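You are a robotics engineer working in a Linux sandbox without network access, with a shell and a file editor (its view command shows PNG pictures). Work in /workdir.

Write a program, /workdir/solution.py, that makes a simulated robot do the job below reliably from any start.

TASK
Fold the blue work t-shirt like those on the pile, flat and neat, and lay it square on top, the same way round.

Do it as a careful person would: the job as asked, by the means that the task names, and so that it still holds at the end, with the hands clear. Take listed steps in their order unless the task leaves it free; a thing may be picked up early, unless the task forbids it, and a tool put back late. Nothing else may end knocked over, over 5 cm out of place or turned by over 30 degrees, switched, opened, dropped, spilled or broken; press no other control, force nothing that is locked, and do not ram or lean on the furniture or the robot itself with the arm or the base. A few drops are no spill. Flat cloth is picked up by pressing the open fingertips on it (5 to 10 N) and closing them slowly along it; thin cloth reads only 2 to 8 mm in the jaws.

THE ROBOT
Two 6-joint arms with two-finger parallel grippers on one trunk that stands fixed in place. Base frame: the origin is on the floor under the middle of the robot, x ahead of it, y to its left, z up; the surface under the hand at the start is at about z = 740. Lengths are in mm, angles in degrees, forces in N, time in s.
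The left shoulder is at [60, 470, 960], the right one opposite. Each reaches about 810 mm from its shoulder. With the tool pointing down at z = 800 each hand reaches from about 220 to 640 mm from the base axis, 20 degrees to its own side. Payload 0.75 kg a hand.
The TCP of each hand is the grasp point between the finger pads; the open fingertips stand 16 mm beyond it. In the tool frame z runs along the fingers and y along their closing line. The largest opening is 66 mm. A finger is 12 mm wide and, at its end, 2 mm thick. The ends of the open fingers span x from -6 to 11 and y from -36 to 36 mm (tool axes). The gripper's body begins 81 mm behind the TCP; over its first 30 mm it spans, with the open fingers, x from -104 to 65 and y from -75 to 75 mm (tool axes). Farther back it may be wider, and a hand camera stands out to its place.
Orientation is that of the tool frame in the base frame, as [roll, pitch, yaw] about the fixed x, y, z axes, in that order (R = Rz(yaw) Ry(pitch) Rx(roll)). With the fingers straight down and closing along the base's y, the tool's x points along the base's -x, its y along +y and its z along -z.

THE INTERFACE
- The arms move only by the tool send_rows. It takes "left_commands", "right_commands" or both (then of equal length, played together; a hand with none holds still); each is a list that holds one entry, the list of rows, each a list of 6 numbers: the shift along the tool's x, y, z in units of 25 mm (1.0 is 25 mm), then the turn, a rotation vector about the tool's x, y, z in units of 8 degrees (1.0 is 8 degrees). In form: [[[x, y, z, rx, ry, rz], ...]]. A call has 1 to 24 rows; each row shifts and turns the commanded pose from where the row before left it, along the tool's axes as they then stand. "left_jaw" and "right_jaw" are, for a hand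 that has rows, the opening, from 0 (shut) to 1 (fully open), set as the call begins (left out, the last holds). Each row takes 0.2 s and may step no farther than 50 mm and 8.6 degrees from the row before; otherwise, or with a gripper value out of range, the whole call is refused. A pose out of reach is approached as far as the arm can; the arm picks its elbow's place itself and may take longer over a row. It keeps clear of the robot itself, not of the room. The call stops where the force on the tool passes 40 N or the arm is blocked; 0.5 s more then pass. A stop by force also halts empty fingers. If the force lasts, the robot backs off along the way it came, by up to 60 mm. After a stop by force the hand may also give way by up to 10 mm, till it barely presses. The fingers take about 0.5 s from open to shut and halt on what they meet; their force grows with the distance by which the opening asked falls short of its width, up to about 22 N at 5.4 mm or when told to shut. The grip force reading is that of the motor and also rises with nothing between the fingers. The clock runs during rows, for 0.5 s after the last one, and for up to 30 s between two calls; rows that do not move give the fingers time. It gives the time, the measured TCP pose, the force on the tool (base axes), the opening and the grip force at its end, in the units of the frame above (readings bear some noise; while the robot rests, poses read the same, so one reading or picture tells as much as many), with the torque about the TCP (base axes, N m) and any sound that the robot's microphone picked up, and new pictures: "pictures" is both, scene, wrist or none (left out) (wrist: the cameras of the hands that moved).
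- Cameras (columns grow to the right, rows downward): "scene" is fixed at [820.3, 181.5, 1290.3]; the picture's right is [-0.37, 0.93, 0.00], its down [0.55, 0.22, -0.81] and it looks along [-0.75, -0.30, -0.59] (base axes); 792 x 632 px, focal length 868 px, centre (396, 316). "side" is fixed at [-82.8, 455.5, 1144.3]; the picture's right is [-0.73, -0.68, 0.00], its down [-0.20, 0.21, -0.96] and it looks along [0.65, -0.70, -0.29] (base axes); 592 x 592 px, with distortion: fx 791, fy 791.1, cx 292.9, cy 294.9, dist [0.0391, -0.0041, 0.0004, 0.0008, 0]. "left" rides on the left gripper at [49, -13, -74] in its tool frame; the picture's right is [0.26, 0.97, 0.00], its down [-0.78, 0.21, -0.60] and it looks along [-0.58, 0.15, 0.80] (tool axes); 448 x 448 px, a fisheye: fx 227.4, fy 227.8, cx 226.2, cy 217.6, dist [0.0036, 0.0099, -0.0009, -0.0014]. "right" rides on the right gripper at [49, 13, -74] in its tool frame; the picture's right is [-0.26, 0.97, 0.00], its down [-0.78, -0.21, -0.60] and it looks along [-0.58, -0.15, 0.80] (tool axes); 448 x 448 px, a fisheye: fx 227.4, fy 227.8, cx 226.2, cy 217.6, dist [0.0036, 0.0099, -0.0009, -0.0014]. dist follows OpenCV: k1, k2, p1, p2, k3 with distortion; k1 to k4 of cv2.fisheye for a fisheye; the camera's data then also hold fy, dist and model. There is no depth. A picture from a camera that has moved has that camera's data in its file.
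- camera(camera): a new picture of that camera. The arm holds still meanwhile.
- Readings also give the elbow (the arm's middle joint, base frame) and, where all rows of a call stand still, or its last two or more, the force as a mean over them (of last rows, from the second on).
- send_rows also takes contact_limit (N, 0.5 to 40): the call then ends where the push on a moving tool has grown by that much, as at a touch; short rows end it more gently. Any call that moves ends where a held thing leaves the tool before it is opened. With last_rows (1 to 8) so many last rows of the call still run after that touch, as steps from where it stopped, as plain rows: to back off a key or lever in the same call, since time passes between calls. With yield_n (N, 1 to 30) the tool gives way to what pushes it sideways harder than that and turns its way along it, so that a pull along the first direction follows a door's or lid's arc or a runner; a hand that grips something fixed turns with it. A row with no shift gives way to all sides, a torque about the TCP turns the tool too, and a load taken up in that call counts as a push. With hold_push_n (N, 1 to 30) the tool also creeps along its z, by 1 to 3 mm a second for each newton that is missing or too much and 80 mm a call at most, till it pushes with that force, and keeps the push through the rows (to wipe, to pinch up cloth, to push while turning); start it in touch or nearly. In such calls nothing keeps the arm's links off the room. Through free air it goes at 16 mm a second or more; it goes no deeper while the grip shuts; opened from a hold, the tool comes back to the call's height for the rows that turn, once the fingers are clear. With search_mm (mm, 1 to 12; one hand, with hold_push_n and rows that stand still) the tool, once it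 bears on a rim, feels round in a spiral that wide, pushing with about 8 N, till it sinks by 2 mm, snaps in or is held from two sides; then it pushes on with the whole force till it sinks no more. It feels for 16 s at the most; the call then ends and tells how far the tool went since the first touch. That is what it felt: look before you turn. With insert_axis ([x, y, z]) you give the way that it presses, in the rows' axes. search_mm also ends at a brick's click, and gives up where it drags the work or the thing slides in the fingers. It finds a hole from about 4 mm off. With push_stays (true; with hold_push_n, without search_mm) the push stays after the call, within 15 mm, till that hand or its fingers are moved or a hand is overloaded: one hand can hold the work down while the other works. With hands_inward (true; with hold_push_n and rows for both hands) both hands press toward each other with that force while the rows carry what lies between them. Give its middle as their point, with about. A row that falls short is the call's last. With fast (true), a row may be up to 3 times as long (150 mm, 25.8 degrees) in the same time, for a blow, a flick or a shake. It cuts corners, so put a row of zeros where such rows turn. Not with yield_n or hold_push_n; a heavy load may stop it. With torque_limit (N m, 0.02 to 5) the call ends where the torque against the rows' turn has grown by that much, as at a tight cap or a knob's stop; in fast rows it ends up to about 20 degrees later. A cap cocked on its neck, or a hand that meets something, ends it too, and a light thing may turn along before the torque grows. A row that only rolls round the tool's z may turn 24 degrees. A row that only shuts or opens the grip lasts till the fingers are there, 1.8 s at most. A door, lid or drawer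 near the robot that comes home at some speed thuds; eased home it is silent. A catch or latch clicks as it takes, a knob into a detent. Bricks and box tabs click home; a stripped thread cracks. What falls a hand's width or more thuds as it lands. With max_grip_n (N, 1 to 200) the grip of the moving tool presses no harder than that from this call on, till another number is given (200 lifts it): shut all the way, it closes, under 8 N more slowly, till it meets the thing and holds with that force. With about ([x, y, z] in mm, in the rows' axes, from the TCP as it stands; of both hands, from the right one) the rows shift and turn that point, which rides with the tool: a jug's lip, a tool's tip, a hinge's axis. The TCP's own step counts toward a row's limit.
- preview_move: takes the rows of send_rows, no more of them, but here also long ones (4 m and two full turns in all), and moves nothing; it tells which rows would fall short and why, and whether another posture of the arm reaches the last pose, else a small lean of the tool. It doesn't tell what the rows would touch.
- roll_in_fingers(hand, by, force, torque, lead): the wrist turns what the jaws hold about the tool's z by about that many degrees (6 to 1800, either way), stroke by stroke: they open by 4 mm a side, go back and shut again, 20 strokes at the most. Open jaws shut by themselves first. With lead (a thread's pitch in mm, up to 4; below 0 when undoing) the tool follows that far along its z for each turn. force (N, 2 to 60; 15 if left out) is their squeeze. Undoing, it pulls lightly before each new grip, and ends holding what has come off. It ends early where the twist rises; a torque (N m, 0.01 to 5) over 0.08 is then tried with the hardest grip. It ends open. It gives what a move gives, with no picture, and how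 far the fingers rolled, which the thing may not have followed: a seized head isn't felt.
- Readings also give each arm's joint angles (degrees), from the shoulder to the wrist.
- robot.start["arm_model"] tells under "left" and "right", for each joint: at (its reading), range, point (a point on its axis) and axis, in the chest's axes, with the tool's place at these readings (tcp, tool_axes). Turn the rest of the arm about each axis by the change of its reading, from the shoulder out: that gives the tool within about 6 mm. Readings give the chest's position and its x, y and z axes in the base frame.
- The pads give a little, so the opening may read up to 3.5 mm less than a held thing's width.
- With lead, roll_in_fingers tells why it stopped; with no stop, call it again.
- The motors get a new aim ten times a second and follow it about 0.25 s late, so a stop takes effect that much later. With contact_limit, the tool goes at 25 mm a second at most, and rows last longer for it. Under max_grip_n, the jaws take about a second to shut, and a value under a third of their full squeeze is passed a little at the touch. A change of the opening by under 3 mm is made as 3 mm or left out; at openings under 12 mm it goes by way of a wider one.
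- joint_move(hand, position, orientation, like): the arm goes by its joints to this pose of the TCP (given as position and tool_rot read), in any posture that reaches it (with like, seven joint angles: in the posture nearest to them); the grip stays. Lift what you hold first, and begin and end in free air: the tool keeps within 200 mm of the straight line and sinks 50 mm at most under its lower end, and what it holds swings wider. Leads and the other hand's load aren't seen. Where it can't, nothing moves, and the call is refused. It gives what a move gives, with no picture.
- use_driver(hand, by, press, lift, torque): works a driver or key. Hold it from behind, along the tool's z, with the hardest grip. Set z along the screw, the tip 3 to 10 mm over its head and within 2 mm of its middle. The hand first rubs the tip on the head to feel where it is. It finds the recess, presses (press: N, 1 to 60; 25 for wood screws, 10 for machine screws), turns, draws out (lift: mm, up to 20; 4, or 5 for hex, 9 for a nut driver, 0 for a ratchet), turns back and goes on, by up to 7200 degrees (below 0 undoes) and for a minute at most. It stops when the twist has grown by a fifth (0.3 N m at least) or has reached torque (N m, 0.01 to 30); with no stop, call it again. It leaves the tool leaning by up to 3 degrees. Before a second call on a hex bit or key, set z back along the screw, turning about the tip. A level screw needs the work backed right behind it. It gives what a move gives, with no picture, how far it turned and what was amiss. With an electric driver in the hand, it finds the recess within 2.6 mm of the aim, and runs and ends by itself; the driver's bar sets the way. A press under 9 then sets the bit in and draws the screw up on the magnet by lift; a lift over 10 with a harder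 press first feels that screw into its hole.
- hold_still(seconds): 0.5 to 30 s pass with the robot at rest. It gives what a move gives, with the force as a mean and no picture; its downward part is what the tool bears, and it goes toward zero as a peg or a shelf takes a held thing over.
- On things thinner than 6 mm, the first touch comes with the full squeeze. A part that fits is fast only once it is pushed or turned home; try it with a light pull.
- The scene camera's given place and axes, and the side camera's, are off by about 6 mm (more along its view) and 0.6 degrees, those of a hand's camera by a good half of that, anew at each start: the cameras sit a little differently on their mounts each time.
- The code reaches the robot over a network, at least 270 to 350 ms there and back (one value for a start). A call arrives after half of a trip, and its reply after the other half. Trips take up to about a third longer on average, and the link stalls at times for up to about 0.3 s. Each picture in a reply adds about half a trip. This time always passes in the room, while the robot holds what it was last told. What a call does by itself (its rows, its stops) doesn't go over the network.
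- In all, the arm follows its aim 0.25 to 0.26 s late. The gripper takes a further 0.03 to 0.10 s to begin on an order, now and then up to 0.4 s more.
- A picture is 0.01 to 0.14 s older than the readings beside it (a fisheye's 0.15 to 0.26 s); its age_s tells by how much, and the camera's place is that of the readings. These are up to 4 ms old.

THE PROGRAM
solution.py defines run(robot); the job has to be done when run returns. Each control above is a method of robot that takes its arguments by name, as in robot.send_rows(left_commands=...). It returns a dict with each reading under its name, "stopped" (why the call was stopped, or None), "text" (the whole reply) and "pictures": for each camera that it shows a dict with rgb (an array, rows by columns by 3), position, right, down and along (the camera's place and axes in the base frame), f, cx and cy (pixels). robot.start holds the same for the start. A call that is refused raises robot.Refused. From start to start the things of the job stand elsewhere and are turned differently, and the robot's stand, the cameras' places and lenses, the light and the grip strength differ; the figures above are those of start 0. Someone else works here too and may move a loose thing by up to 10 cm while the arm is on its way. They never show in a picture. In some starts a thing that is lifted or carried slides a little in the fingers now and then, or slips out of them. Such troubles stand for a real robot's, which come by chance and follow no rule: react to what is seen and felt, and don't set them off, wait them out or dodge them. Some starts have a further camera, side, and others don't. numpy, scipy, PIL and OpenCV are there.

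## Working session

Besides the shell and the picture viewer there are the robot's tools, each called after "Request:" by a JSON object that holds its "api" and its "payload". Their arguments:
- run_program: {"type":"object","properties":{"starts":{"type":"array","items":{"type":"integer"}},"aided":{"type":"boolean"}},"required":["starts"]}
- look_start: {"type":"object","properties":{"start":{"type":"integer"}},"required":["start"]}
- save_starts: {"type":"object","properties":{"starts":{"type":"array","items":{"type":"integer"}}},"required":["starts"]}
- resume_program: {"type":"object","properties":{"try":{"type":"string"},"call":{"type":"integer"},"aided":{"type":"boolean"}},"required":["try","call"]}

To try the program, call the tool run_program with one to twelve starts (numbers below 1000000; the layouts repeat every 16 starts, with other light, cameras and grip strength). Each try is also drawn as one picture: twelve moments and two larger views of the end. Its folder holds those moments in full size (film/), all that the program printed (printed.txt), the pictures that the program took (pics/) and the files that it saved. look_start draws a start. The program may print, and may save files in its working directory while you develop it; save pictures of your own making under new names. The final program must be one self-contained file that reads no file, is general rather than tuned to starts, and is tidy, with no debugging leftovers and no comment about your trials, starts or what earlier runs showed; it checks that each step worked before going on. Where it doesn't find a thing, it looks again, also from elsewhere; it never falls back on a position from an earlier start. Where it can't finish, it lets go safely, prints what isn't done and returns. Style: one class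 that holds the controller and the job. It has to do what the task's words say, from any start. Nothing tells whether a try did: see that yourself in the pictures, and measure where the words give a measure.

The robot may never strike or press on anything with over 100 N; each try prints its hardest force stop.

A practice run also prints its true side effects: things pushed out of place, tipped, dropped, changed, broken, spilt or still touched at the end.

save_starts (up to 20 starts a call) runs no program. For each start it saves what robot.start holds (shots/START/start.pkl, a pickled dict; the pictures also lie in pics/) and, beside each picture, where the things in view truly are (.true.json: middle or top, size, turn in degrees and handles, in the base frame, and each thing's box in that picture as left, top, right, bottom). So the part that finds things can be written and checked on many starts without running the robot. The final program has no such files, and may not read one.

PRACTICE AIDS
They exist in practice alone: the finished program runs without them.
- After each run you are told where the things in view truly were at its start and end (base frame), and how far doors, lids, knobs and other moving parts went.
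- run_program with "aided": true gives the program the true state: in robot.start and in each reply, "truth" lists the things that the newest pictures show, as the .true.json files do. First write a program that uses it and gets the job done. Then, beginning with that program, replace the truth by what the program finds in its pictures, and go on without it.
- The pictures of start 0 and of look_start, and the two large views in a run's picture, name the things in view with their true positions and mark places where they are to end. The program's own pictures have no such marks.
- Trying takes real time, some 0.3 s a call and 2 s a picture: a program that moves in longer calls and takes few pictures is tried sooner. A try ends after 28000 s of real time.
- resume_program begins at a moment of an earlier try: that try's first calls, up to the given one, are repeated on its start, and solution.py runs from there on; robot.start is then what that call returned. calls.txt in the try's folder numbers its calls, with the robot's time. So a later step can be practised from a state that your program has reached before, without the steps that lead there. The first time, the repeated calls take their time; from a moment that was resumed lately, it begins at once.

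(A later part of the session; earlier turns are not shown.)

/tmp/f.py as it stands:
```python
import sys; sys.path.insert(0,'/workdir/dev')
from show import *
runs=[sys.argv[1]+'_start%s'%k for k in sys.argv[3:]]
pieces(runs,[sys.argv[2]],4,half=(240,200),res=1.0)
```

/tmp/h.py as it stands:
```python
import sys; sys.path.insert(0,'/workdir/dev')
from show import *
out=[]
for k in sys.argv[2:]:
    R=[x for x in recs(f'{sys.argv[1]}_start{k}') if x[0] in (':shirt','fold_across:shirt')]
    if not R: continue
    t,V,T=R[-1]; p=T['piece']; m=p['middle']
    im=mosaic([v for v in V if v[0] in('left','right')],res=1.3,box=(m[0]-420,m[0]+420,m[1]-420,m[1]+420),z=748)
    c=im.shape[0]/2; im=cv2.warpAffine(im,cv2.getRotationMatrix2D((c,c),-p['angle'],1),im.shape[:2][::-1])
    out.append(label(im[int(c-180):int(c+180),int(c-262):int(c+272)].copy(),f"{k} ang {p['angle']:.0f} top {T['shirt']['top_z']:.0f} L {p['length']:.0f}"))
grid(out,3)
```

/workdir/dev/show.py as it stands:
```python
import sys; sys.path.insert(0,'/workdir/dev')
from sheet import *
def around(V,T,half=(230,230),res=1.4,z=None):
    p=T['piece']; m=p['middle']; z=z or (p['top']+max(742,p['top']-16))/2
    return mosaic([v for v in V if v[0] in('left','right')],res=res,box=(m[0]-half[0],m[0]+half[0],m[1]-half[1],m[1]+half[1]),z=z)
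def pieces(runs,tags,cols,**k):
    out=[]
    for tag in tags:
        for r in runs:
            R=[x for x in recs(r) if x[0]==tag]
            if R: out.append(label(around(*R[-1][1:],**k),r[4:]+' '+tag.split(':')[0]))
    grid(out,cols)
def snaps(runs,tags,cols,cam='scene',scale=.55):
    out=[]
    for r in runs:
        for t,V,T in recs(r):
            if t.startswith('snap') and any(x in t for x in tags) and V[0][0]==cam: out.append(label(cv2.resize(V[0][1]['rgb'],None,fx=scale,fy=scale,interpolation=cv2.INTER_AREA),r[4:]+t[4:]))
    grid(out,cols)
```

```bash
cd /workdir; python3 /tmp/f.py 025 put_pile_back/slide_pile:pile 13 12 8 4 0 7 5; cp tmp/o.jpg tmp/o2.jpg; python3 /tmp/h.py 025 13 12 8 4 10 2 0 7 1 5 3 15; cp tmp/o.jpg tmp/o1.jpg; python3 dev/tab3.py 025 13 12 8 4 0 7 5; grep -h "NOTE checked" runs/025_start{13,12,8,4,0,7,5}/log.txt
```

```text
== 13 
   H own(rel print) [ 127. -227.] [126. 212.] [105. 218.] [  55. -313.] neck [202.   2.] top 771.0
  check_fold BL TL TR BR [-177. -158.] [ 151. -143.] [148. 124.] [-152.  139.] hem [104. -46.] [91. 30.] neck [146.  -4.] 820 None None
  put_pile_b BL TL TR BR [-182. -141.] [ 146. -135.] [153. 132.] [-147.  156.] hem [102. -36.] [92. 40.] neck [146.   4.] 820 None None
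== 12 
   H own(rel print) [ 153. -241.] [109. 222.] [ 98. 222.] [  66. -294.] neck [193.   1.] top 771.0
  check_fold BL TL TR BR [-178. -146.] [ 152. -120.] [123. 146.] [-206.   89.] hem [131. -48.] [84. 22.] neck [154.  14.] 819 None None
  put_pile_b BL TL TR BR [-182. -135.] [ 149. -107.] [120. 158.] [-211.  100.] hem [128. -35.] [79. 35.] neck [151.  27.] 818 None None
== 8 
   H own(rel print) [ 170. -234.] [130. 224.] [ 88. 223.] [  59. -319.] neck [190.   1.] top 767.0
  check_fold BL TL TR BR [-169. -160.] [ 145. -153.] [117. 131.] [-179.  120.] hem [143. -69.] [82. 28.] neck [153. -10.] 823 None None
  put_pile_b BL TL TR BR [-171. -147.] [ 140. -144.] [120. 142.] [-178.  138.] hem [142. -57.] [81. 40.] neck [153.   0.] 823 None None
== 4 
   H own(rel print) [ 156. -256.] [172. 180.] [ 57. 213.] [  54. -326.] neck [199.  -2.] top 768.0
  check_fold BL TL TR BR [-165. -153.] [ 153. -156.] [126. 145.] [-162.  118.] hem [129. -39.] [104.  25.] neck [162.  -8.] 822 None None
  put_pile_b BL TL TR BR [-166. -140.] [ 150. -143.] [126. 158.] [-164.  131.] hem [128. -25.] [103.  38.] neck [162.   4.] 822 None None
== 0 
   H own(rel print) [ 159. -244.] [130. 219.] [ 85. 255.] [  59. -295.] neck [197.   2.] top 772.0
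  check_fold BL TL TR BR [-167. -152.] [ 150. -130.] [125. 147.] [-195.   96.] hem [132. -31.] [97. 33.] neck [160.  19.] 819 None None
  put_pile_b BL TL TR BR [-171. -136.] [ 146. -117.] [124. 159.] [-197.  112.] hem [128. -18.] [95. 46.] neck [157.  31.] 819 None None
== 7 
   H own(rel print) [ 161. -233.] [122. 233.] [ 94. 228.] [  67. -277.] neck [191.  -4.] top 773.0
  check_fold BL TL TR BR [-175. -134.] [ 137. -132.] [108. 151.] [-204.  102.] hem [139. -53.] [70. 17.] neck [145.  25.] 828 None None
  put_pile_b BL TL TR BR [-177. -127.] [ 136. -127.] [110. 156.] [-205.  109.] hem [138. -47.] [70. 23.] neck [145.  29.] 827 None None
== 5 
   H own(rel print) [ 160. -230.] [124. 232.] [ 83. 214.] [  48. -298.] neck [189.   2.] top 771.0
  check_fold BL TL TR BR [-169. -137.] [ 152. -127.] [126. 148.] [-209.   98.] hem [140. -52.] [77. -6.] neck [153.  20.] 818 None None
  put_pile_b BL TL TR BR [-172. -124.] [ 149. -114.] [123. 162.] [-214.  110.] hem [136. -37.] [74.  9.] neck [150.  32.] 815 None None
NOTE checked {'beyond': array([10.1, 18.4, -1.3,  5. ]), 'offset': array([  9.3, -21.7]), 'turn': np.float64(-1.0)}
NOTE checked {'beyond': array([20.3, 14. , -2.8,  0.2]), 'offset': array([-6.1, -7.2]), 'turn': np.float64(-4.1)}
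NOTE checked {'beyond': array([25.9, 28.6, -9.5, -2.2]), 'offset': array([ -8.7, -34.2]), 'turn': np.float64(-5.1)}
NOTE checked {'beyond': array([ 5.9, 24.8, -1.9,  1.4]), 'offset': array([  1. , -24.4]), 'turn': np.float64(-1.2)}
NOTE checked {'beyond': array([13. , 14.4,  5.9, 12.7]), 'offset': array([ -6.3, -13.5]), 'turn': np.float64(-5.6)}
NOTE checked {'beyond': array([ 38.6,  -0.1, -13.2,  14.4]), 'offset': array([-17.1, -10.4]), 'turn': np.float64(-7.1)}
NOTE checked {'beyond': array([29.5,  4.5, -7.6,  0.2]), 'offset': array([-7.8, -8.5]), 'turn': np.float64(-5.6)}
```

View /workdir/tmp/o2.jpg

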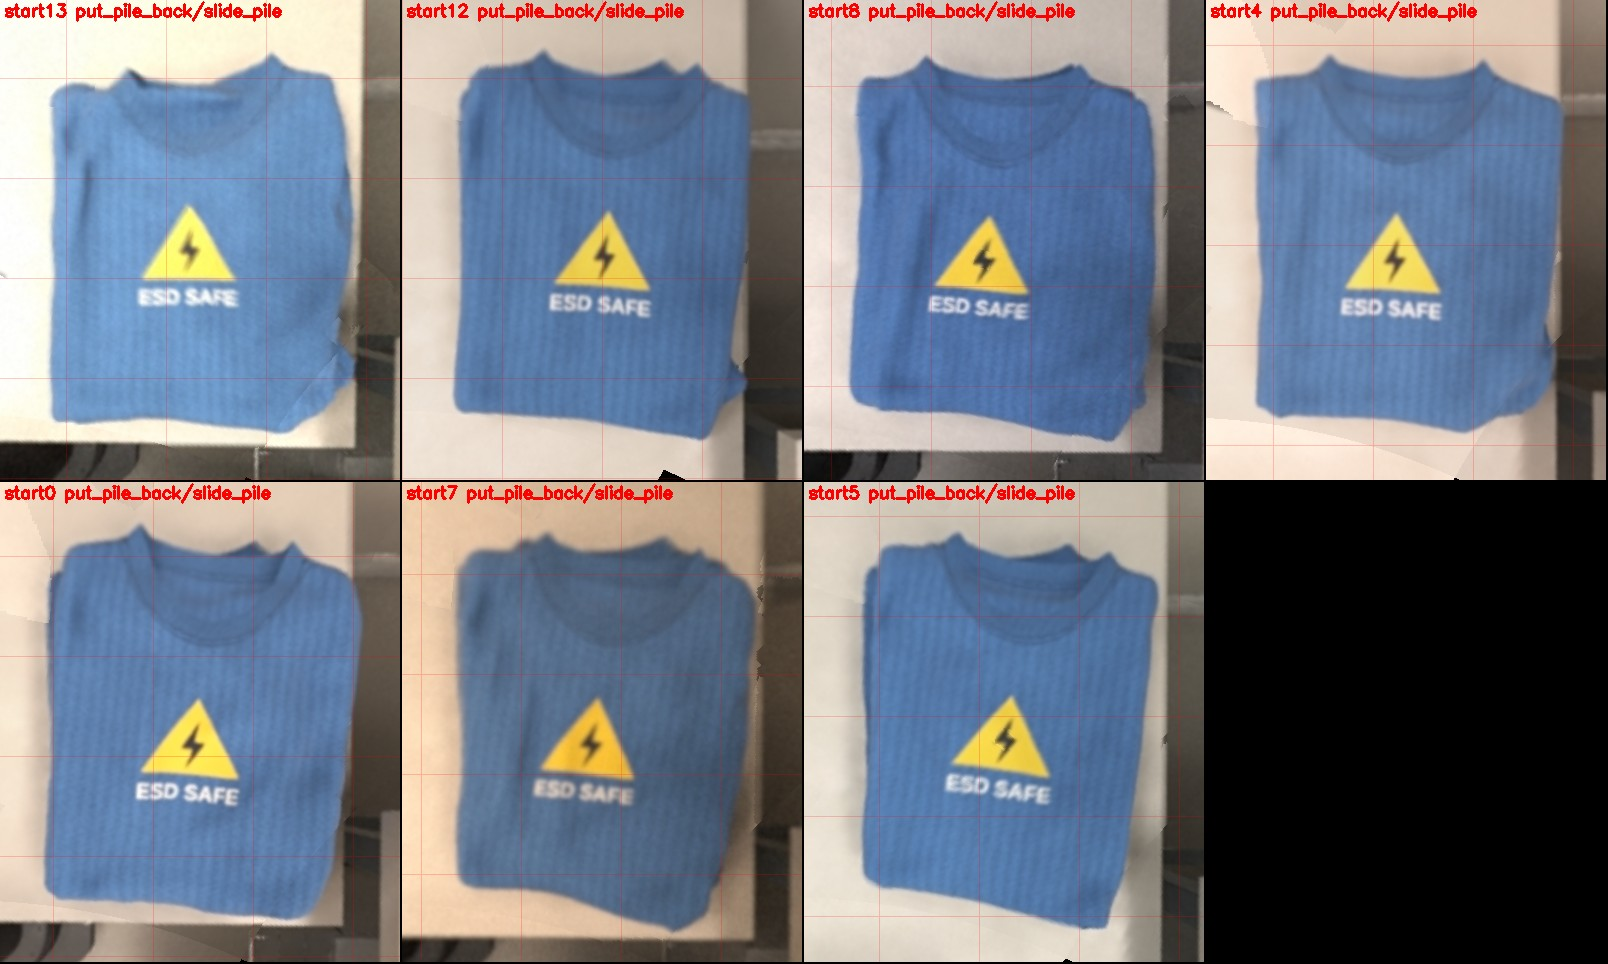

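View /workdir/tmp/o1.jpg

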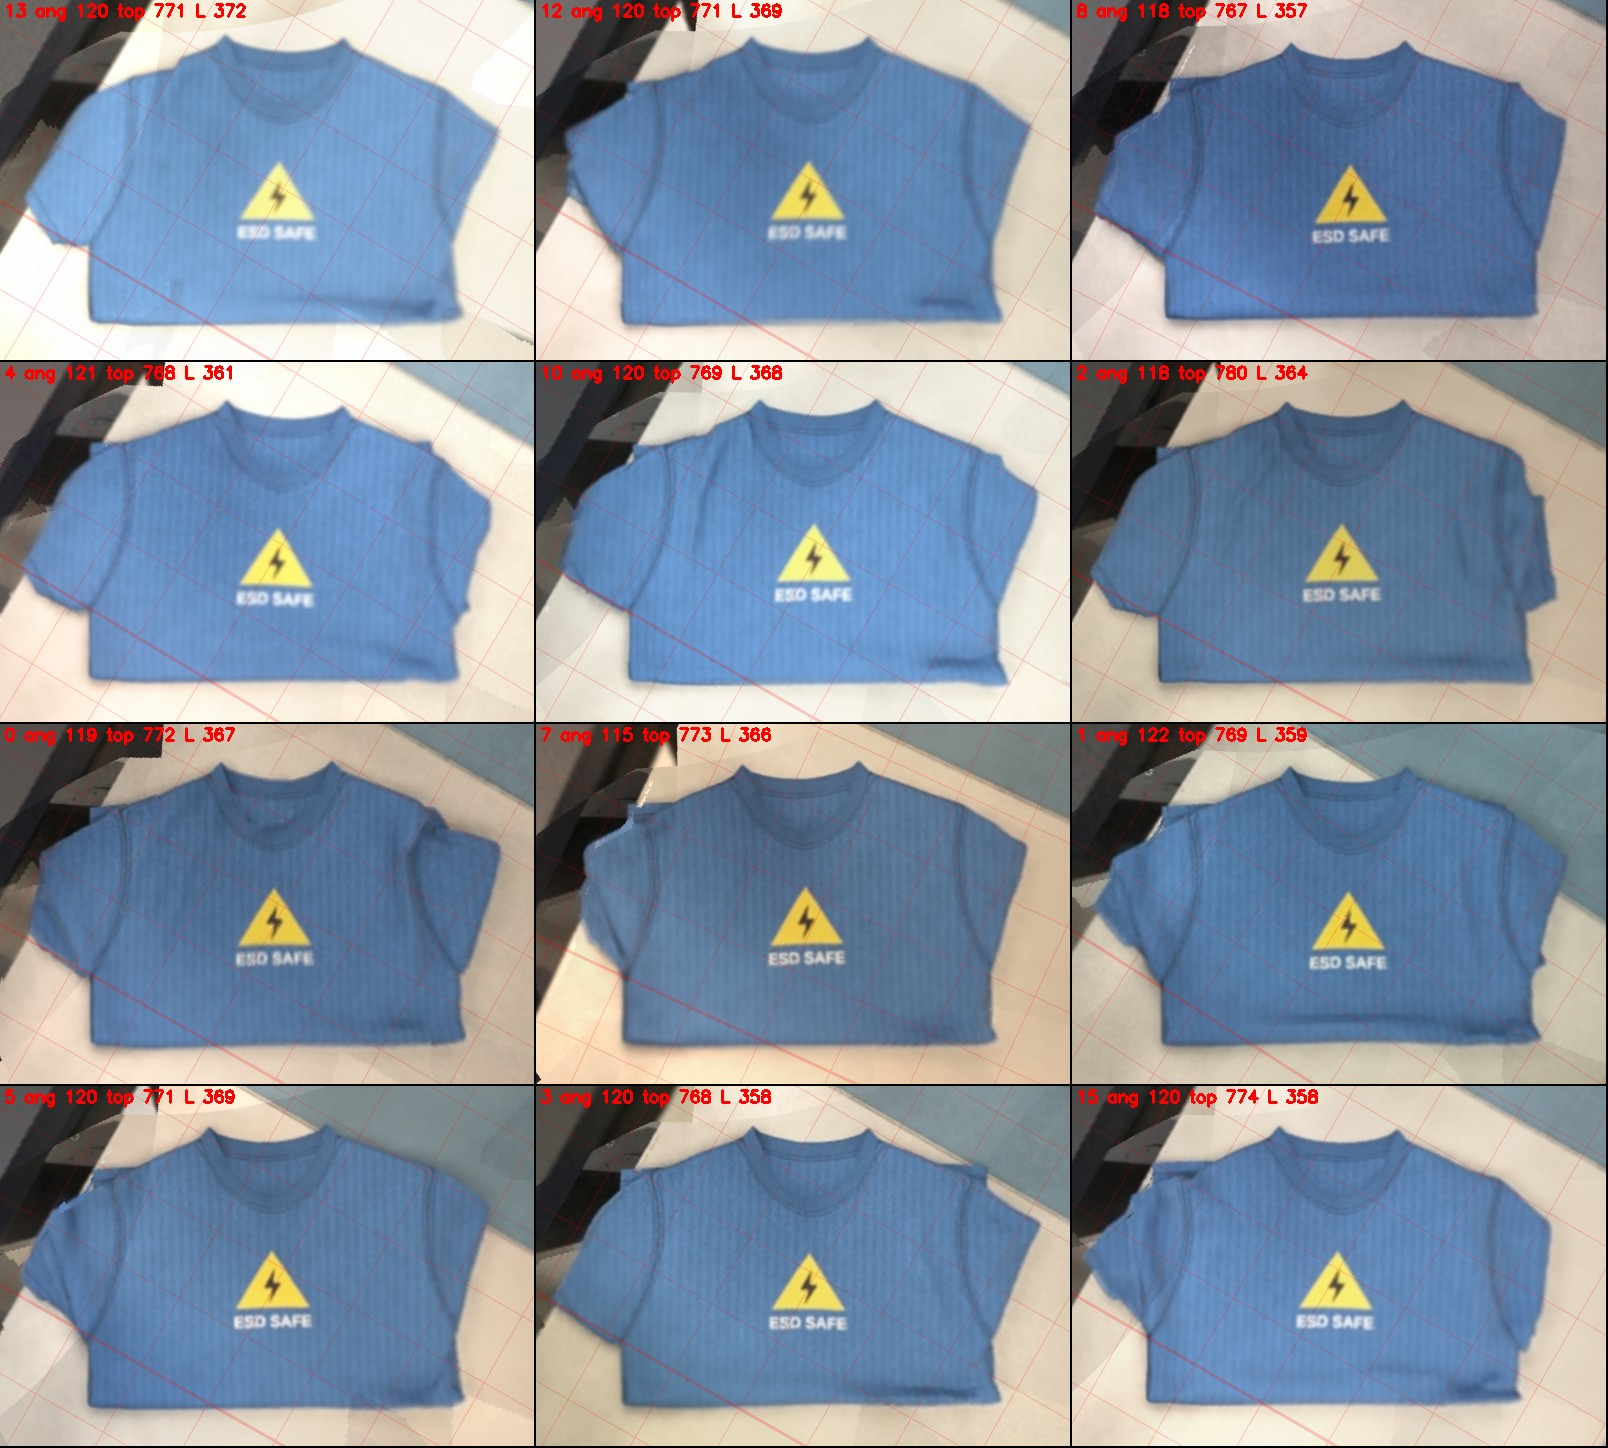

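```bash
cd /workdir; for k in 10 2 1 15; do echo == $k; grep -E "FOUND fold_across" runs/025_start$k/log.txt | cut -c1-200; tail -5 runs/025_start$k/calls.txt | cut -c1-400; done; echo == 3; grep -v -E "STATE|TRUTH" runs/025_start3/log.txt | grep -A40 "FOUND fold_across" | cut -c1-260
```

```text
== 10
FOUND fold_across:shirt mark=[502.  176.7] top=745.4 ang=119.8 tri=120.2 low=-159 high=209 sides=[-296.4  258.9] L=368 W=555 mid=[473.2 189.1] cpu=1.0
37 94.3 s preview_move
38 94.6 s preview_move
39 95.6 s send_rows
40 98.3 s send_rows
41 99.3 s send_rows
== 2
FOUND fold_across:shirt mark=[502.1 177.1] top=746.1 ang=118.2 tri=118.7 low=-158 high=207 sides=[-280.7  264.6] L=364 W=545 mid=[483.3 195. ] cpu=1.0
38 102.1 s preview_move
39 102.4 s preview_move
40 103.4 s send_rows
41 106.1 s send_rows
42 107.2 s send_rows
== 1
FOUND fold_across:shirt mark=[514.2 194.3] top=745.7 ang=122.4 tri=122.3 low=-147 high=212 sides=[-289.7  256.4] L=359 W=546 mid=[482.7 212.8] cpu=0.9
37 97.8 s preview_move
38 98.3 s preview_move
39 99.4 s send_rows
40 102.2 s send_rows
41 103.3 s send_rows
== 15
FOUND fold_across:shirt mark=[511.6 177.6] top=745.3 ang=120.0 tri=118.4 low=-150 high=209 sides=[-271.1  267.9] L=358 W=539 mid=[495.5 202.3] cpu=1.0
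37 95.8 s preview_move
38 96.3 s preview_move
39 97.3 s send_rows
40 100.1 s send_rows
41 101.2 s send_rows
== 3
FOUND fold_across:shirt mark=[502.  178.5] top=746.4 ang=119.8 tri=118.8 low=-148 high=210 sides=[-285.   261.7] L=358 W=547 mid=[476.5 199.4] cpu=1.1
NOTE collar {'tips': [array([206.9, -76. ]), array([207.6,  75.2])]}
   TEXT left hand out of reach, approached as far as the arm can: row 21 (row 21: joint 6 at its end (1 is at the shoulder); short by 13.0 mm and 8.0 degrees)
take_by_side/pinch       #36 t=104.2 r tip=[439.8 -19.7 853.6] err=[0. 0. 0.] lean=23 F=[-9.4 -8.5 -0.9] w=66.1 g=0.0 q=[ 48.  53.  24.  73. -82.] 
take_by_side/pinch       #36 t=104.2 l tip=[339.  211.3 871.7] err=[0. 0. 0.] lean=23 F=[ 1.4 -2.1  2.9] w=66.1 g=0.2 q=[  27.   88.   -8.   86. -175.] 
NOTE lean {'lean': 25, 'shifts': []}
   TEXT left hand out of reach, approached as far as the arm can: row 1 (row 1: joint 6 at its end (1 is at the shoulder); short by 21.0 mm and 6.0 degrees)
take_by_side/pinch       #37 t=105.8 r tip=[440.3 -17.5 833.8] err=[0. 0. 0.] lean=23 F=[-8.9 -7.7  1.5] w=66.1 g=0.0 q=[ 51.  52.  24.  72. -84.] 
take_by_side/pinch       #37 t=105.8 l tip=[337.6 211.  867.9] err=[0. 0. 0.] lean=23 F=[ 0.9 -1.5  2.3] w=66.1 g=0.0 q=[  27.   89.   -8.   85. -175.] 
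   TEXT left hand out of reach, approached as far as the arm can: row 1 (row 1: joint 6 at its end (1 is at the shoulder); short by 6.0 mm and 2.0 degrees)
take_by_side/pinch       #38 t=106.9 r tip=[441.1 -15.2 825.2] err=[0. 0. 0.] lean=24 F=[-5.3 -5.8  2.5] w=66.1 g=0.0 q=[ 52.  52.  25.  71. -85.] 
take_by_side/pinch       #38 t=106.9 l tip=[335.4 210.3 860.1] err=[0. 0. 0.] lean=23 F=[ 0.5 -0.8  2.3] w=66.1 g=0.0 q=[  28.   90.   -9.   84. -175.] 
take_by_side/pinch       #39 t=107.9 r tip=[442.1 -14.1 821.4] err=[1.  1.  0.8] lean=24 F=[-2.1 -2.7  1.9] w=66.1 g=0.2 q=[ 52.  52.  25.  71. -85.] 
take_by_side/pinch       #39 t=107.9 l tip=[335.4 209.8 855.7] err=[-0.  -0.6  0.3] lean=23 F=[ 1.1 -1.3  2.5] w=66.1 g=0.0 q=[  28.   90.   -9.   84. -175.] 
take_by_side/pinch       #40 t=109.1 r tip=[442.8 -13.4 817.5] err=[1.7 1.8 1.8] lean=24 F=[-1.4 -2.   2. ] w=66.1 g=0.1 q=[ 53.  52.  25.  70. -86.] 
take_by_side/pinch       #40 t=109.1 l tip=[335.2 210.3 851. ] err=[-0.3 -0.   0.2] lean=23 F=[ 1.1 -0.9  2.3] w=66.1 g=0.1 q=[  29.   90.   -9.   83. -175.] 
take_by_side/pinch       #41 t=110.1 r tip=[443.1 -12.9 813.8] err=[2.  2.3 3.1] lean=24 F=[1.2 0.1 2. ] w=66.1 g=0.0 q=[ 53.  52.  25.  70. -86.] 
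take_by_side/pinch       #41 t=110.1 l tip=[335.5 210.3 846.3] err=[ 0.  -0.   0.2] lean=23 F=[ 1.3 -1.3  1.9] w=66.1 g=0.0 q=[  29.   90.   -9.   82. -175.] 
take_by_side/pinch       #42 t=111.8 r tip=[442.3 -12.5 811.5] err=[1.2 2.7 0.8] lean=24 F=[-2.3 -1.4  1.7] w=0.0 g=20.6 q=[ 53.  52.  26.  69. -86.] 
take_by_side/pinch       #42 t=111.8 l tip=[334.2 210.2 845.2] err=[-1.2 -0.2 -0.9] lean=23 F=[ 1.9 -1.8  1.1] w=0.0 g=21.6 q=[  29.   91.   -9.   82. -176.] 
take_by_side/pinch       #43 t=113.3 r tip=[442.7 -11.5 746. ] err=[1.6 3.7 3. ] lean=24 F=[-3.3 -4.   4.5] w=65.7 g=0.0 q=[ 60.  53.  27.  63. -89.] 
take_by_side/pinch       #43 t=113.3 l tip=[336.9 209.4 748. ] err=[ 1.5 -1.   5. ] lean=23 F=[ 1.4 -1.4 14.1] w=65.3 g=0.1 q=[  40.   92.   -9.   69. -176.] 
   TEXT left hand out of reach, approached as far as the arm can: row 1 (row 1: joint 6 at its end (1 is at the shoulder); short by 13.0 mm and 6.0 degrees)
take_by_side/pinch       #44 t=114.3 r tip=[438.8 -12.4 749.7] err=[0. 0. 0.] lean=24 F=[-5.1 -4.4 -0.8] w=65.7 g=0.0 q=[ 60.  52.  27.  65. -90.] 
take_by_side/pinch       #44 t=114.3 l tip=[336.9 209.4 748.2] err=[0. 0. 0.] lean=23 F=[ 2.7 -1.5  9.7] w=65.3 g=0.0 q=[  40.   92.   -9.   69. -176.] 
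   TEXT left hand out of reach, approached as far as the arm can: row 1 (row 1: joint 6 at its end (1 is at the shoulder); short by 9.0 mm and 6.0 degrees)
take_by_side/pinch       #45 t=115.5 r tip=[439.   -9.9 756.5] err=[0. 0. 0.] lean=24 F=[-3.6 -3.3 -0.6] w=65.7 g=0.1 q=[ 60.  51.  27.  66. -90.] 
take_by_side/pinch       #45 t=115.5 l tip=[336.9 209.  748.4] err=[0. 0. 0.] lean=23 F=[ 5.1 -5.4  8.8] w=65.3 g=0.1 q=[  40.   92.  -10.   69. -176.] 
   TEXT left hand out of reach, approached as far as the arm can: row 1 (row 1: joint 6 at its end (1 is at the shoulder); short by 4.0 mm and 6.0 degrees)
take_by_side/pinch       #46 t=116.5 r tip=[438.7  -8.  757.9] err=[0. 0. 0.] lean=25 F=[-6.6 -7.   1.5] w=65.7 g=0.0 q=[ 60.  50.  27.  66. -90.] 
take_by_side/pinch       #46 t=116.5 l tip=[336.8 208.9 748.5] err=[0. 0. 0.] lean=23 F=[ 5.1 -2.9 10. ] w=65.3 g=0.1 q=[  40.   92.  -10.   69. -176.] 
take_by_side/pinch       #47 t=117.6 r tip=[440.4  -6.6 757. ] err=[1.7 1.4 4.1] lean=25 F=[-5.8 -6.   3.2] w=65.7 g=0.1 q=[ 60.  50.  27.  66. -91.] 
take_by_side/pinch       #47 t=117.6 l tip=[336.6 208.9 748.5] err=[-0.1 -0.   0. ] lean=23 F=[ 5.6 -2.8  9.2] w=65.3 g=0.0 q=[  40.   92.  -10.   69. -176.] 
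take_by_side/pinch       #48 t=118.6 r tip=[440.8  -6.3 753.4] err=[2.1 1.7 5.5] lean=25 F=[-5.6 -5.2  2.3] w=65.7 g=0.0 q=[ 60.  50.  28.  65. -91.] 
take_by_side/pinch       #48 t=118.6 l tip=[336.4 208.9 748.6] err=[-0.3 -0.   0.8] lean=23 F=[ 4.5 -3.1 10. ] w=65.3 g=0.0 q=[  40.   92.  -10.   69. -176.] 
take_by_side/pinch       #49 t=119.7 r tip=[440.3  -6.4 748. ] err=[1.6 1.7 5.1] lean=25 F=[-7.6 -7.6  3.1] w=65.7 g=0.1 q=[ 61.  50.  28.  65. -91.] 
take_by_side/pinch       #49 t=119.7 l tip=[336.3 208.9 748.6] err=[-0.4 -0.   0.8] lean=23 F=[ 4.4 -3.  10.2] w=65.3 g=0.0 q=[  40.   93.  -10.   69. -176.] 
take_by_side/pinch       #50 t=125.7 r tip=[440.3  -3.6 747.8] err=[1.7 4.4 4.9] lean=25 F=[-5.7 -4.9  1.8] w=6.8 g=22.2 q=[ 61.  49.  28.  66. -91.] 
take_by_side/pinch       #50 t=125.7 l tip=[330.6 208.1 746.9] err=[-6.2 -0.8 -0.9] lean=24 F=[-0.6 -0.1  6.8] w=5.0 g=5.1 q=[  40.   93.  -10.   69. -175.] 
take_by_side             #51 t=127.0 l tip=[314.3 211.8 755.7] err=[ -6.9   2.  -10.1] lean=25 F=[ 5.9 -6.5 -4.4] w=4.7 g=3.8 q=[  38.   96.  -10.   70. -175.] 
take_by_side             #51 t=127.0 r tip=[434.   -5.5 751.2] err=[ -5.9   0.2 -14.9] lean=25 F=[ 4.9  4.1 -3.9] w=6.7 g=21.0 q=[ 61.  49.  27.  68. -90.] 
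```

```bash
cd /workdir; for k in 13 12 8 4 0 7 5; do echo == $k $(grep "NOTE checked" runs/025_start$k/log.txt | cut -c15-); grep -E "FOUND fold_across|NOTE lean|NOTE collar" runs/025_start$k/log.txt | tail -3 | cut -c1-120; grep -E "^(take_by_side|draw_aside|fold_sides) +#|NOTE pile" runs/025_start$k/log.txt | cut -c1-175 | awk '/NOTE pile/{p=$0; next} /^fold_sides/&&p{print p; p=""} {print}' | grep -v "380" | head -16; done
```

```text
== 13 'beyond': array([10.1, 18.4, -1.3, 5. ]), 'offset': array([ 9.3, -21.7]), 'turn': np.float64(-1.0)}
FOUND fold_across:shirt mark=[501.9 184.1] top=745.7 ang=120.4 tri=118.9 low=-161 high=211 sides=[-281.9  244.2] L=372 W
NOTE collar {'tips': [array([208.3, -73.2]), array([206.7,  79.5])]}
NOTE lean {'lean': 25, 'shifts': []}
take_by_side             #29 t=80.2 l tip=[319.6 219.1 758.4] err=[-1.3  1.8 -7.3] lean=26 F=[ 0.4 -0.4 -2.6] w=6.8 g=23.7 q=[ 38.  95.  -8.  75. 171.] 
take_by_side             #29 t=80.2 r tip=[438.1 -10.7 749.2] err=[ -6.    0.2 -14.8] lean=25 F=[ 1.1  2.  -3.2] w=4.8 g=33.2 q=[ 61.  49.  24.  65. -83.] 
draw_aside               #30 t=83.6 l tip=[275.7 398.5 753.6] err=[ 2.8 -2.5 -1.1] lean=25 F=[ 4.4 -2.3 -2.6] w=6.2 g=29.8 q=[ 19. 137. -28.  47. 156.] 
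draw_aside               #30 t=83.6 r tip=[301.  145.8 759. ] err=[1.  2.8 6. ] lean=25 F=[-0.8 -3.   2.3] w=4.8 g=32.8 q=[ 63.  42.  12.  50. -36.] 
draw_aside               #31 t=84.8 r tip=[301.1 145.3 745.1] err=[1.1 2.3 6.1] lean=25 F=[-3.1 -7.5  3.8] w=4.8 g=31.7 q=[ 65.  42.  12.  49. -36.] 
NOTE pile {'middle': array([405.4, -35.7]), 'angle': np.float64(0.2)}
fold_sides               #56 t=155.1 l tip=[ 503.6   30.3 1259.4] err=[-4.5 -1.9 -4.6] lean=70 F=[-7.4  5.3 -6. ] w=5.7 g=28.5 q=[20. 49. 29. 50. 52.] 
fold_sides               #56 t=155.1 r tip=[ 242.4   20.4 1254.6] err=[ 3.4  3.1 -7.7] lean=50 F=[ 1.7 -0.7 -3.9] w=5.3 g=31.2 q=[  8.  52. -15.  69.  83.] 
fold_sides               #57 t=159.4 l tip=[ 501.6 -154.2 1025.2] err=[-4.3 -3.9 -3.8] lean=71 F=[-8.5  9.8 -1.9] w=5.7 g=28.7 q=[48. 46.  0. 18. 81.] 
fold_sides               #57 t=159.4 r tip=[ 239.4 -191.9 1030.2] err=[-0.4  0.7  2.9] lean=25 F=[1.9 2.8 2.1] w=5.3 g=30.5 q=[-15. 112. -27.  69.  72.] 
fold_sides               #58 t=164.0 l tip=[502.2  88.6 794.4] err=[ -5.6 -12.5  -0.7] lean=25 F=[ 4.2 -8.9  2.6] w=5.7 g=28.5 q=[ 46.  71. -27.  52.  66.] 
fold_sides               #58 t=164.0 r tip=[243.1  86.2 796.7] err=[ 4.2 -0.1  3.3] lean=25 F=[ -1.7 -10.4   2.8] w=5.3 g=30.5 q=[ 53.  55. -30.  65.  91.] 
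fold_sides               #61 t=174.5 l tip=[ 381.2  379.1 1074. ] err=[ 1.2 -0.9 -6. ] lean=1 F=[ 1.9  0.4 -3.1] w=19.8 g=0.2 q=[-3. 88. -1. 99. 18.] 
== 12 'beyond': array([20.3, 14. , -2.8, 0.2]), 'offset': array([-6.1, -7.2]), 'turn': np.float64(-4.1)}
FOUND fold_across:shirt mark=[499.7 175.6] top=743.6 ang=120.0 tri=119.7 low=-159 high=210 sides=[-279.3  256.9] L=369 W
NOTE collar {'tips': [array([207.7, -74.7]), array([208.1,  78. ])]}
NOTE lean {'lean': 25, 'shifts': []}
take_by_side             #44 t=115.3 l tip=[318.5 207.1 760.9] err=[ 0.1  1.8 -4.9] lean=26 F=[-0.2 -0.9 -5.1] w=5.6 g=29.4 q=[ 38.  94.  -5.  73. 169.] 
take_by_side             #44 t=115.3 r tip=[441.  -17.8 749.5] err=[ -2.9  -0.6 -15. ] lean=25 F=[ 4.6  5.2 -4.2] w=5.0 g=32.9 q=[ 60.  50.  30.  68. -93.] 
draw_aside               #45 t=118.4 l tip=[274.5 393.7 755.6] err=[ 1.2 -3.2  0.8] lean=25 F=[ 4.5 -2.6 -3.1] w=5.6 g=28.6 q=[ 18. 137. -25.  45. 152.] 
draw_aside               #45 t=118.4 r tip=[302.1 142.2 753.1] err=[ 2.1 -0.8 -0.5] lean=24 F=[ -6.3 -11.7   2.8] w=4.8 g=32.5 q=[ 64.  43.  19.  54. -45.] 
draw_aside               #46 t=119.7 r tip=[303.7 144.8 744.6] err=[3.7 1.8 5.1] lean=25 F=[-4.5 -8.4  5.2] w=4.8 g=32.5 q=[ 65.  42.  19.  54. -45.] 
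NOTE pile {'middle': array([426.6, -40.6]), 'angle': np.float64(0.1)}
fold_sides               #77 t=207.0 l tip=[ 521.7   22.  1262.1] err=[-5.6 -5.1 -3.8] lean=76 F=[-9.   5.5 -4.7] w=5.3 g=27.4 q=[21. 50. 39. 42. 45.] 
fold_sides               #77 t=207.0 r tip=[ 269.5   13.1 1257.7] err=[ 7.2  0.2 -7. ] lean=49 F=[ 1.  -3.7 -6.4] w=5.6 g=25.3 q=[ 9. 50. -6. 74. 71.] 
fold_sides               #78 t=211.4 l tip=[ 512.6 -155.4 1061.3] err=[-12.   -0.    0.4] lean=77 F=[-4.8  9.   1.6] w=5.3 g=27.9 q=[ 49.  41. -48.  19. 120.] 
fold_sides               #78 t=211.4 r tip=[ 264.7 -195.5 1059.7] err=[2.2 1.6 0.1] lean=25 F=[4.7 5.8 2.3] w=5.3 g=25.0 q=[-14. 105. -19.  77.  56.] 
fold_sides               #79 t=216.3 l tip=[518.9  83.2 793. ] err=[ -8.4 -12.6  -4.2] lean=24 F=[ 7.2 -9.6  0.8] w=5.0 g=26.9 q=[ 48.  66. -23.  51.  60.] 
fold_sides               #79 t=216.3 r tip=[271.6  80.1 797.7] err=[ 9.3 -1.5  1.7] lean=26 F=[ -2.3 -11.8   1.4] w=5.6 g=25.6 q=[ 53.  55. -24.  69.  80.] 
== 8 'beyond': array([25.9, 28.6, -9.5, -2.2]), 'offset': array([ -8.7, -34.2]), 'turn': np.float64(-5.1)}
FOUND fold_across:shirt mark=[508.5 167.9] top=745.5 ang=117.6 tri=119.1 low=-150 high=208 sides=[-299.2  259.4] L=357 W
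NOTE collar {'tips': [array([206.1, -73. ]), array([203.7,  77.5])]}
NOTE lean {'lean': 25, 'shifts': []}
take_by_side             #42 t=112.1 l tip=[327.8 199.5 756.1] err=[-1.1  1.9 -9. ] lean=26 F=[ 0.8 -0.9 -3.3] w=6.8 g=19.3 q=[ 41.  89.  -6.  76. 167.] 
take_by_side             #42 t=112.1 r tip=[440.8 -10.8 757.4] err=[ -2.6   0.7 -11.8] lean=25 F=[-1.4 -2.1 -1.7] w=6.4 g=14.2 q=[ 61.  49.  25.  66. -88.] 
draw_aside               #43 t=115.0 l tip=[277.6 378.7 753. ] err=[ 2.5 -1.4 -1.2] lean=25 F=[ 4.4 -3.4 -2.8] w=6.8 g=19.7 q=[ 20. 134. -25.  48. 152.] 
draw_aside               #43 t=115.0 r tip=[303.9 142.4 760.2] err=[ 3.9 -0.6  2.1] lean=24 F=[-4.7 -9.4  1.7] w=6.4 g=13.6 q=[ 64.  42.  14.  53. -41.] 
draw_aside               #44 t=116.2 r tip=[304.9 144.7 750.4] err=[4.9 1.7 6.3] lean=25 F=[-4.5 -9.7  6. ] w=6.4 g=13.4 q=[ 65.  42.  14.  52. -41.] 
NOTE pile {'middle': array([415.1, -36.5]), 'angle': np.float64(-0.9)}
fold_sides               #75 t=201.1 l tip=[ 507.5   30.  1259.8] err=[-0.9  0.2 -2.5] lean=70 F=[-8.4  5.3 -6.4] w=6.4 g=18.4 q=[20. 48. 31. 49. 47.] 
fold_sides               #75 t=201.1 r tip=[ 261.9   21.1 1263.4] err=[ 1.6  1.5 -2.9] lean=51 F=[-0.1 -6.8 -7.2] w=8.4 g=17.0 q=[ 11.  48. -15.  72.  78.] 
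fold_sides               #76 t=205.9 l tip=[ 503.7 -172.6 1028.4] err=[-0.9 -3.3  1. ] lean=75 F=[-1.3  0.9  1.4] w=6.4 g=18.8 q=[ 52.  40. -19.  14.  92.] 
fold_sides               #76 t=205.9 r tip=[ 257.1 -188.2 1033.1] err=[-0.   2.2  1.8] lean=27 F=[3.2 4.3 2. ] w=8.4 g=16.1 q=[-12. 110. -28.  71.  69.] 
fold_sides               #77 t=210.4 l tip=[505.8  86.4 792.4] err=[ -3.6 -11.9  -1.3] lean=25 F=[ 5.3 -9.2  1.8] w=6.4 g=19.1 q=[ 46.  70. -25.  50.  60.] 
fold_sides               #77 t=210.4 r tip=[270.1  87.1 801.6] err=[ 8.8 -1.   3.9] lean=28 F=[ -1.1 -11.3   3.6] w=8.4 g=17.0 q=[ 55.  52. -31.  68.  84.] 
fold_sides               #80 t=221.9 l tip=[ 382.6  377.4 1074.9] err=[ 2.6 -2.6 -5.1] lean=0 F=[ 4.7 -0.5  1.5] w=19.6 g=0.1 q=[-4. 88. -0. 97. 13.] 
== 4 'beyond': array([ 5.9, 24.8, -1.9, 1.4]), 'offset': array([ 1. , -24.4]), 'turn': np.float64(-1.2)}
FOUND fold_across:shirt mark=[508.5 173.1] top=746.2 ang=121.0 tri=119.0 low=-150 high=211 sides=[-286.4  251.6] L=361 W
NOTE collar {'tips': [array([208. , -72.2]), array([205.9,  79.3])]}
NOTE lean {'lean': 25, 'shifts': []}
take_by_side             #44 t=114.5 l tip=[326.6 208.1 753.7] err=[-2.1  2.6 -6.2] lean=26 F=[ 1.1 -0.7 -3.9] w=5.7 g=26.4 q=[ 40.  91.  -8.  77. 171.] 
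take_by_side             #44 t=114.5 r tip=[441.7 -13.7 750.3] err=[ -5.   -1.1 -15.1] lean=25 F=[ 0.1  1.8 -2.4] w=6.8 g=27.4 q=[ 61.  49.  22.  70. -87.] 
draw_aside               #45 t=117.6 l tip=[276.6 386.2 749.1] err=[ 2.5 -3.3  0.2] lean=25 F=[ 3.9 -3.3 -2.3] w=5.7 g=25.9 q=[ 20. 135. -27.  48. 157.] 
draw_aside               #45 t=117.6 r tip=[302.5 141.4 754.4] err=[ 2.5 -1.6 -0. ] lean=24 F=[ -5.4 -11.4   2.9] w=6.6 g=27.4 q=[ 64.  43.  11.  56. -41.] 
draw_aside               #46 t=118.9 r tip=[303.8 142.7 745.3] err=[ 3.8 -0.3  4.9] lean=25 F=[-4.5 -9.7  5.3] w=6.6 g=27.5 q=[ 65.  43.  11.  54. -41.] 
NOTE pile {'middle': array([410.6, -39.3]), 'angle': np.float64(0.8)}
fold_sides               #77 t=206.8 l tip=[ 502.8   30.  1257.6] err=[-3.8 -0.4  0.2] lean=71 F=[-2.4  1.2 -0.6] w=5.4 g=25.4 q=[18. 51. 29. 49. 52.] 
fold_sides               #77 t=206.8 r tip=[ 250.2   12.  1262.3] err=[ 0.9 -0.7 -0.7] lean=48 F=[-2.1 -5.9 -8.2] w=6.5 g=29.7 q=[ 10.  47. -16.  79.  75.] 
fold_sides               #78 t=211.4 l tip=[ 503.4 -169.3 1051.1] err=[-5.2 -0.5 -1.4] lean=78 F=[-4.3 10.3  0.9] w=5.4 g=25.3 q=[ 50.  42. -35.  15. 114.] 
fold_sides               #78 t=211.4 r tip=[ 253.1 -195.5 1057.8] err=[ 0.7  1.8 -0.1] lean=25 F=[3.3 5.9 1.7] w=6.1 g=28.2 q=[-14. 106. -28.  80.  65.] 
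fold_sides               #79 t=216.5 l tip=[501.8  89.  788.9] err=[-3.9 -8.8 -1. ] lean=25 F=[ 5.6 -7.6  0.3] w=5.4 g=24.9 q=[ 46.  71. -27.  52.  68.] 
fold_sides               #79 t=216.5 r tip=[256.8  77.7 796.5] err=[ 8.4 -2.5  1. ] lean=26 F=[ -0.5 -11.3   1.6] w=6.3 g=28.9 q=[ 52.  59. -32.  68.  85.] 
fold_sides               #82 t=223.6 l tip=[ 379.8  378.9 1075.2] err=[-0.2 -1.1 -4.8] lean=0 F=[ 2.6 -1.5 -1.4] w=19.3 g=0.1 q=[-5. 88. -1. 99. 18.] 
== 0 'beyond': array([13. , 14.4, 5.9, 12.7]), 'offset': array([ -6.3, -13.5]), 'turn': np.float64(-5.6)}
FOUND fold_across:shirt mark=[502.2 172.8] top=745.1 ang=119.4 tri=119.7 low=-155 high=211 sides=[-293.8  265.1] L=367 W
NOTE collar {'tips': [array([207.2, -69. ]), array([209.7,  76.7])]}
NOTE lean {'lean': 25, 'shifts': []}
take_by_side             #43 t=111.7 l tip=[317.2 206.7 754.4] err=[-1.4  3.  -7.6] lean=26 F=[-0.4 -0.1 -4.7] w=6.8 g=11.5 q=[ 39.  93.  -8.  76. 167.] 
take_by_side             #43 t=111.7 r tip=[436.9 -17.8 743.6] err=[ -4.3  -0.7 -16.8] lean=25 F=[-0.2  2.1 -3.6] w=7.3 g=14.7 q=[ 60.  52.  24.  66. -88.] 
draw_aside               #44 t=114.8 l tip=[275.5 391.5 751.4] err=[ 1.9 -2.7  0.3] lean=24 F=[ 5.1 -3.2 -3.6] w=6.5 g=10.7 q=[ 20. 136. -29.  47. 151.] 
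draw_aside               #44 t=114.8 r tip=[303.  142.6 750.2] err=[ 3.  -0.4  0.7] lean=25 F=[ -4.2 -12.1   2.2] w=7.3 g=14.4 q=[ 64.  42.  13.  53. -39.] 
draw_aside               #45 t=116.1 r tip=[303.8 144.  740.5] err=[3.8 1.  5.1] lean=25 F=[ -6.1 -11.8   6. ] w=7.0 g=14.2 q=[ 65.  42.  13.  52. -39.] 
NOTE pile {'middle': array([409.8, -37.3]), 'angle': np.float64(-0.6)}
fold_sides               #78 t=204.9 l tip=[ 506.4   18.  1257. ] err=[-3.7 -0.1 -2.5] lean=73 F=[-9.5  6.2 -6.2] w=6.5 g=10.1 q=[21. 48. 35. 49. 43.] 
fold_sides               #78 t=204.9 r tip=[ 248.6   16.9 1257.9] err=[ 1.   1.  -0.1] lean=48 F=[ 0.2 -9.8 -8.1] w=7.5 g=18.5 q=[ 11.  46. -18.  77.  81.] 
fold_sides               #79 t=209.2 l tip=[ 501.5 -157.3 1029.8] err=[-3.6 -2.   5.3] lean=74 F=[-2.3  3.2  0.5] w=6.5 g=10.5 q=[47. 47.  3. 14. 73.] 
fold_sides               #79 t=209.2 r tip=[ 246.1 -190.6 1025.1] err=[0.7 3.5 2.1] lean=25 F=[1.4 4.7 2.1] w=7.0 g=17.4 q=[-14. 112. -26.  71.  67.] 
fold_sides               #80 t=213.7 l tip=[508.2  73.  787.7] err=[ -2.7 -10.2   1.2] lean=25 F=[  6.5 -10.5   1.7] w=6.8 g=11.5 q=[ 48.  67. -27.  52.  58.] 
fold_sides               #80 t=213.7 r tip=[257.9  81.8 788.8] err=[9.6 0.8 4. ] lean=26 F=[ -0.8 -11.7   5.2] w=7.5 g=18.3 q=[ 54.  54. -30.  68.  89.] 
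fold_sides               #83 t=219.8 l tip=[ 382.   379.2 1076.9] err=[ 2.  -0.8 -3.1] lean=0 F=[ 4.7 -1.3  0.8] w=19.8 g=0.0 q=[-4. 88. -2. 98. 12.] 
== 7 'beyond': array([ 38.6, -0.1, -13.2, 14.4]), 'offset': array([-17.1, -10.4]), 'turn': np.float64(-7.1)}
FOUND fold_across:shirt mark=[493.  160.5] top=744.6 ang=114.8 tri=116.2 low=-156 high=210 sides=[-276.4  258.1] L=366 W
NOTE collar {'tips': [array([206.3, -77. ]), array([207.3,  73.9])]}
NOTE lean {'lean': 25, 'shifts': []}
take_by_side             #42 t=109.0 l tip=[311.7 201.  758.8] err=[-3.2  1.9 -6.6] lean=26 F=[-0.5 -0.5 -4.2] w=5.7 g=23.5 q=[ 39.  93.  -3.  74. 166.] 
take_by_side             #42 t=109.0 r tip=[419.9 -20.9 749.2] err=[ -3.2  -1.9 -15.1] lean=24 F=[ 1.5  1.6 -3.6] w=8.3 g=5.2 q=[ 55.  61.  25.  61. -88.] 
draw_aside               #43 t=111.9 l tip=[275.  382.1 753.1] err=[ 0.5 -3.  -1.4] lean=25 F=[ 3.7 -3.7 -4.4] w=5.7 g=23.0 q=[ 20. 135. -21.  46. 152.] 
draw_aside               #43 t=111.9 r tip=[303.1 140.8 753. ] err=[ 3.1 -2.2 -0.3] lean=24 F=[ -5.6 -10.5   3.3] w=8.2 g=5.0 q=[ 64.  44.  13.  53. -40.] 
draw_aside               #44 t=113.2 r tip=[304.2 142.7 743.7] err=[ 4.2 -0.3  4.4] lean=25 F=[ -5.4 -10.    6.3] w=8.2 g=5.4 q=[ 65.  43.  13.  52. -40.] 
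NOTE pile {'middle': array([415.8, -35.2]), 'angle': np.float64(0.2)}
fold_sides               #75 t=203.0 l tip=[ 507.6   26.1 1261.4] err=[-3.1  1.3 -2.8] lean=73 F=[-9.3  5.9 -6. ] w=5.5 g=22.9 q=[20. 50. 40. 46. 43.] 
fold_sides               #75 t=203.0 r tip=[ 259.8   22.  1252.8] err=[  2.4   3.3 -10.3] lean=50 F=[ 0.7 -2.1 -5.9] w=7.0 g=3.6 q=[ 10.  51. -14.  72.  79.] 
fold_sides               #76 t=207.4 l tip=[ 505.7 -162.7 1042.7] err=[-4.1 -2.4 -1.5] lean=76 F=[-5.9 11.5 -1.6] w=5.5 g=23.5 q=[ 49.  44. -22.  14.  99.] 
fold_sides               #76 t=207.4 r tip=[ 259.4 -190.4 1041.3] err=[ 1.1  0.9 -1.8] lean=25 F=[2.1 5.7 2.8] w=6.8 g=3.6 q=[-13. 108. -25.  74.  64.] 
fold_sides               #77 t=212.0 l tip=[505.5  72.9 794.6] err=[ -5.  -10.7  -2.9] lean=25 F=[ 6.5 -9.2  1.2] w=5.5 g=22.5 q=[ 48.  67. -20.  52.  58.] 
fold_sides               #77 t=212.0 r tip=[263.1  75.6 796.3] err=[ 5.9 -1.9  0. ] lean=26 F=[ -1.  -11.1   2.6] w=7.4 g=4.7 q=[ 53.  58. -30.  67.  86.] 
fold_sides               #80 t=223.4 l tip=[ 379.9  379.3 1077.1] err=[-0.1 -0.7 -2.9] lean=1 F=[ 6.2 -2.1  2.6] w=19.4 g=0.1 q=[-5. 89.  4. 96. 12.] 
== 5 'beyond': array([29.5, 4.5, -7.6, 0.2]), 'offset': array([-7.8, -8.5]), 'turn': np.float64(-5.6)}
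FOUND fold_across:shirt mark=[500.5 171.3] top=745.8 ang=119.6 tri=121.2 low=-156 high=213 sides=[-278.8  255.7] L=369 W
NOTE collar {'tips': [array([207.3, -76.3]), array([209.4,  76.4])]}
NOTE lean {'lean': 25, 'shifts': []}
take_by_side             #43 t=115.0 l tip=[315.1 198.6 754.1] err=[-2.9  1.7 -8.6] lean=26 F=[ 1.1 -0.3 -4.1] w=6.8 g=7.4 q=[ 40.  91.  -2.  73. 172.] 
take_by_side             #43 t=115.0 r tip=[442.3 -16.8 747.9] err=[ -3.5  -2.5 -17.7] lean=24 F=[-0.5  1.1 -3.5] w=6.5 g=11.7 q=[ 62.  47.  22.  68. -86.] 
draw_aside               #44 t=118.0 l tip=[276.5 383.8 750.7] err=[ 2.4 -4.9 -1. ] lean=24 F=[ 4.8 -3.7 -1.8] w=6.8 g=7.5 q=[ 20. 135. -23.  44. 154.] 
draw_aside               #44 t=118.0 r tip=[304.3 139.4 751.1] err=[ 4.3 -3.6 -3.4] lean=24 F=[ -5.2 -11.8   2.6] w=6.5 g=12.1 q=[ 64.  44.  11.  51. -37.] 
draw_aside               #45 t=119.3 r tip=[306.8 144.1 745.6] err=[6.8 1.1 5.1] lean=25 F=[ -4.8 -11.4   8. ] w=6.5 g=11.4 q=[ 65.  42.  12.  50. -37.] 
NOTE pile {'middle': array([417.5, -39.2]), 'angle': np.float64(-0.9)}
fold_sides               #76 t=206.8 l tip=[ 511.7   29.7 1247.2] err=[-3.4  2.2  0.3] lean=71 F=[-8.9  5.5 -5.5] w=6.5 g=7.0 q=[20. 51. 36. 45. 47.] 
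fold_sides               #76 t=206.8 r tip=[ 261.6   18.1 1244.7] err=[ 3.3  0.7 -5.1] lean=48 F=[ 0.5 -7.8 -8.6] w=6.2 g=14.8 q=[ 10.  51. -19.  72.  82.] 
fold_sides               #77 t=211.6 l tip=[ 504.5 -158.7 1031.6] err=[-4.9 -3.7  4.7] lean=73 F=[-0.4 -2.5  1.5] w=6.5 g=6.7 q=[ 49.  44. -24.  15. 101.] 
fold_sides               #77 t=211.6 r tip=[ 256.5 -190.2 1028.7] err=[ 1.4  2.3 -1.2] lean=28 F=[3.1 4.5 1.3] w=6.2 g=15.3 q=[-13. 112. -30.  69.  70.] 
fold_sides               #78 t=216.0 l tip=[510.7  78.1 790.5] err=[-5.3 -9.  -1.8] lean=25 F=[  7.  -10.5   1.4] w=7.8 g=9.0 q=[ 48.  67. -22.  49.  62.] 
fold_sides               #78 t=216.0 r tip=[268.4  72.9 795.1] err=[ 9.1 -4.2 -0.1] lean=28 F=[ -1.8 -13.1   4.3] w=6.2 g=15.1 q=[ 52.  59. -34.  64.  91.] 
fold_sides               #81 t=222.7 l tip=[ 384.9  382.7 1075.3] err=[ 4.9  2.7 -4.7] lean=1 F=[ 4.2 -1.6  0.8] w=19.5 g=0.2 q=[-4. 88.  2. 95. 15.] 
```

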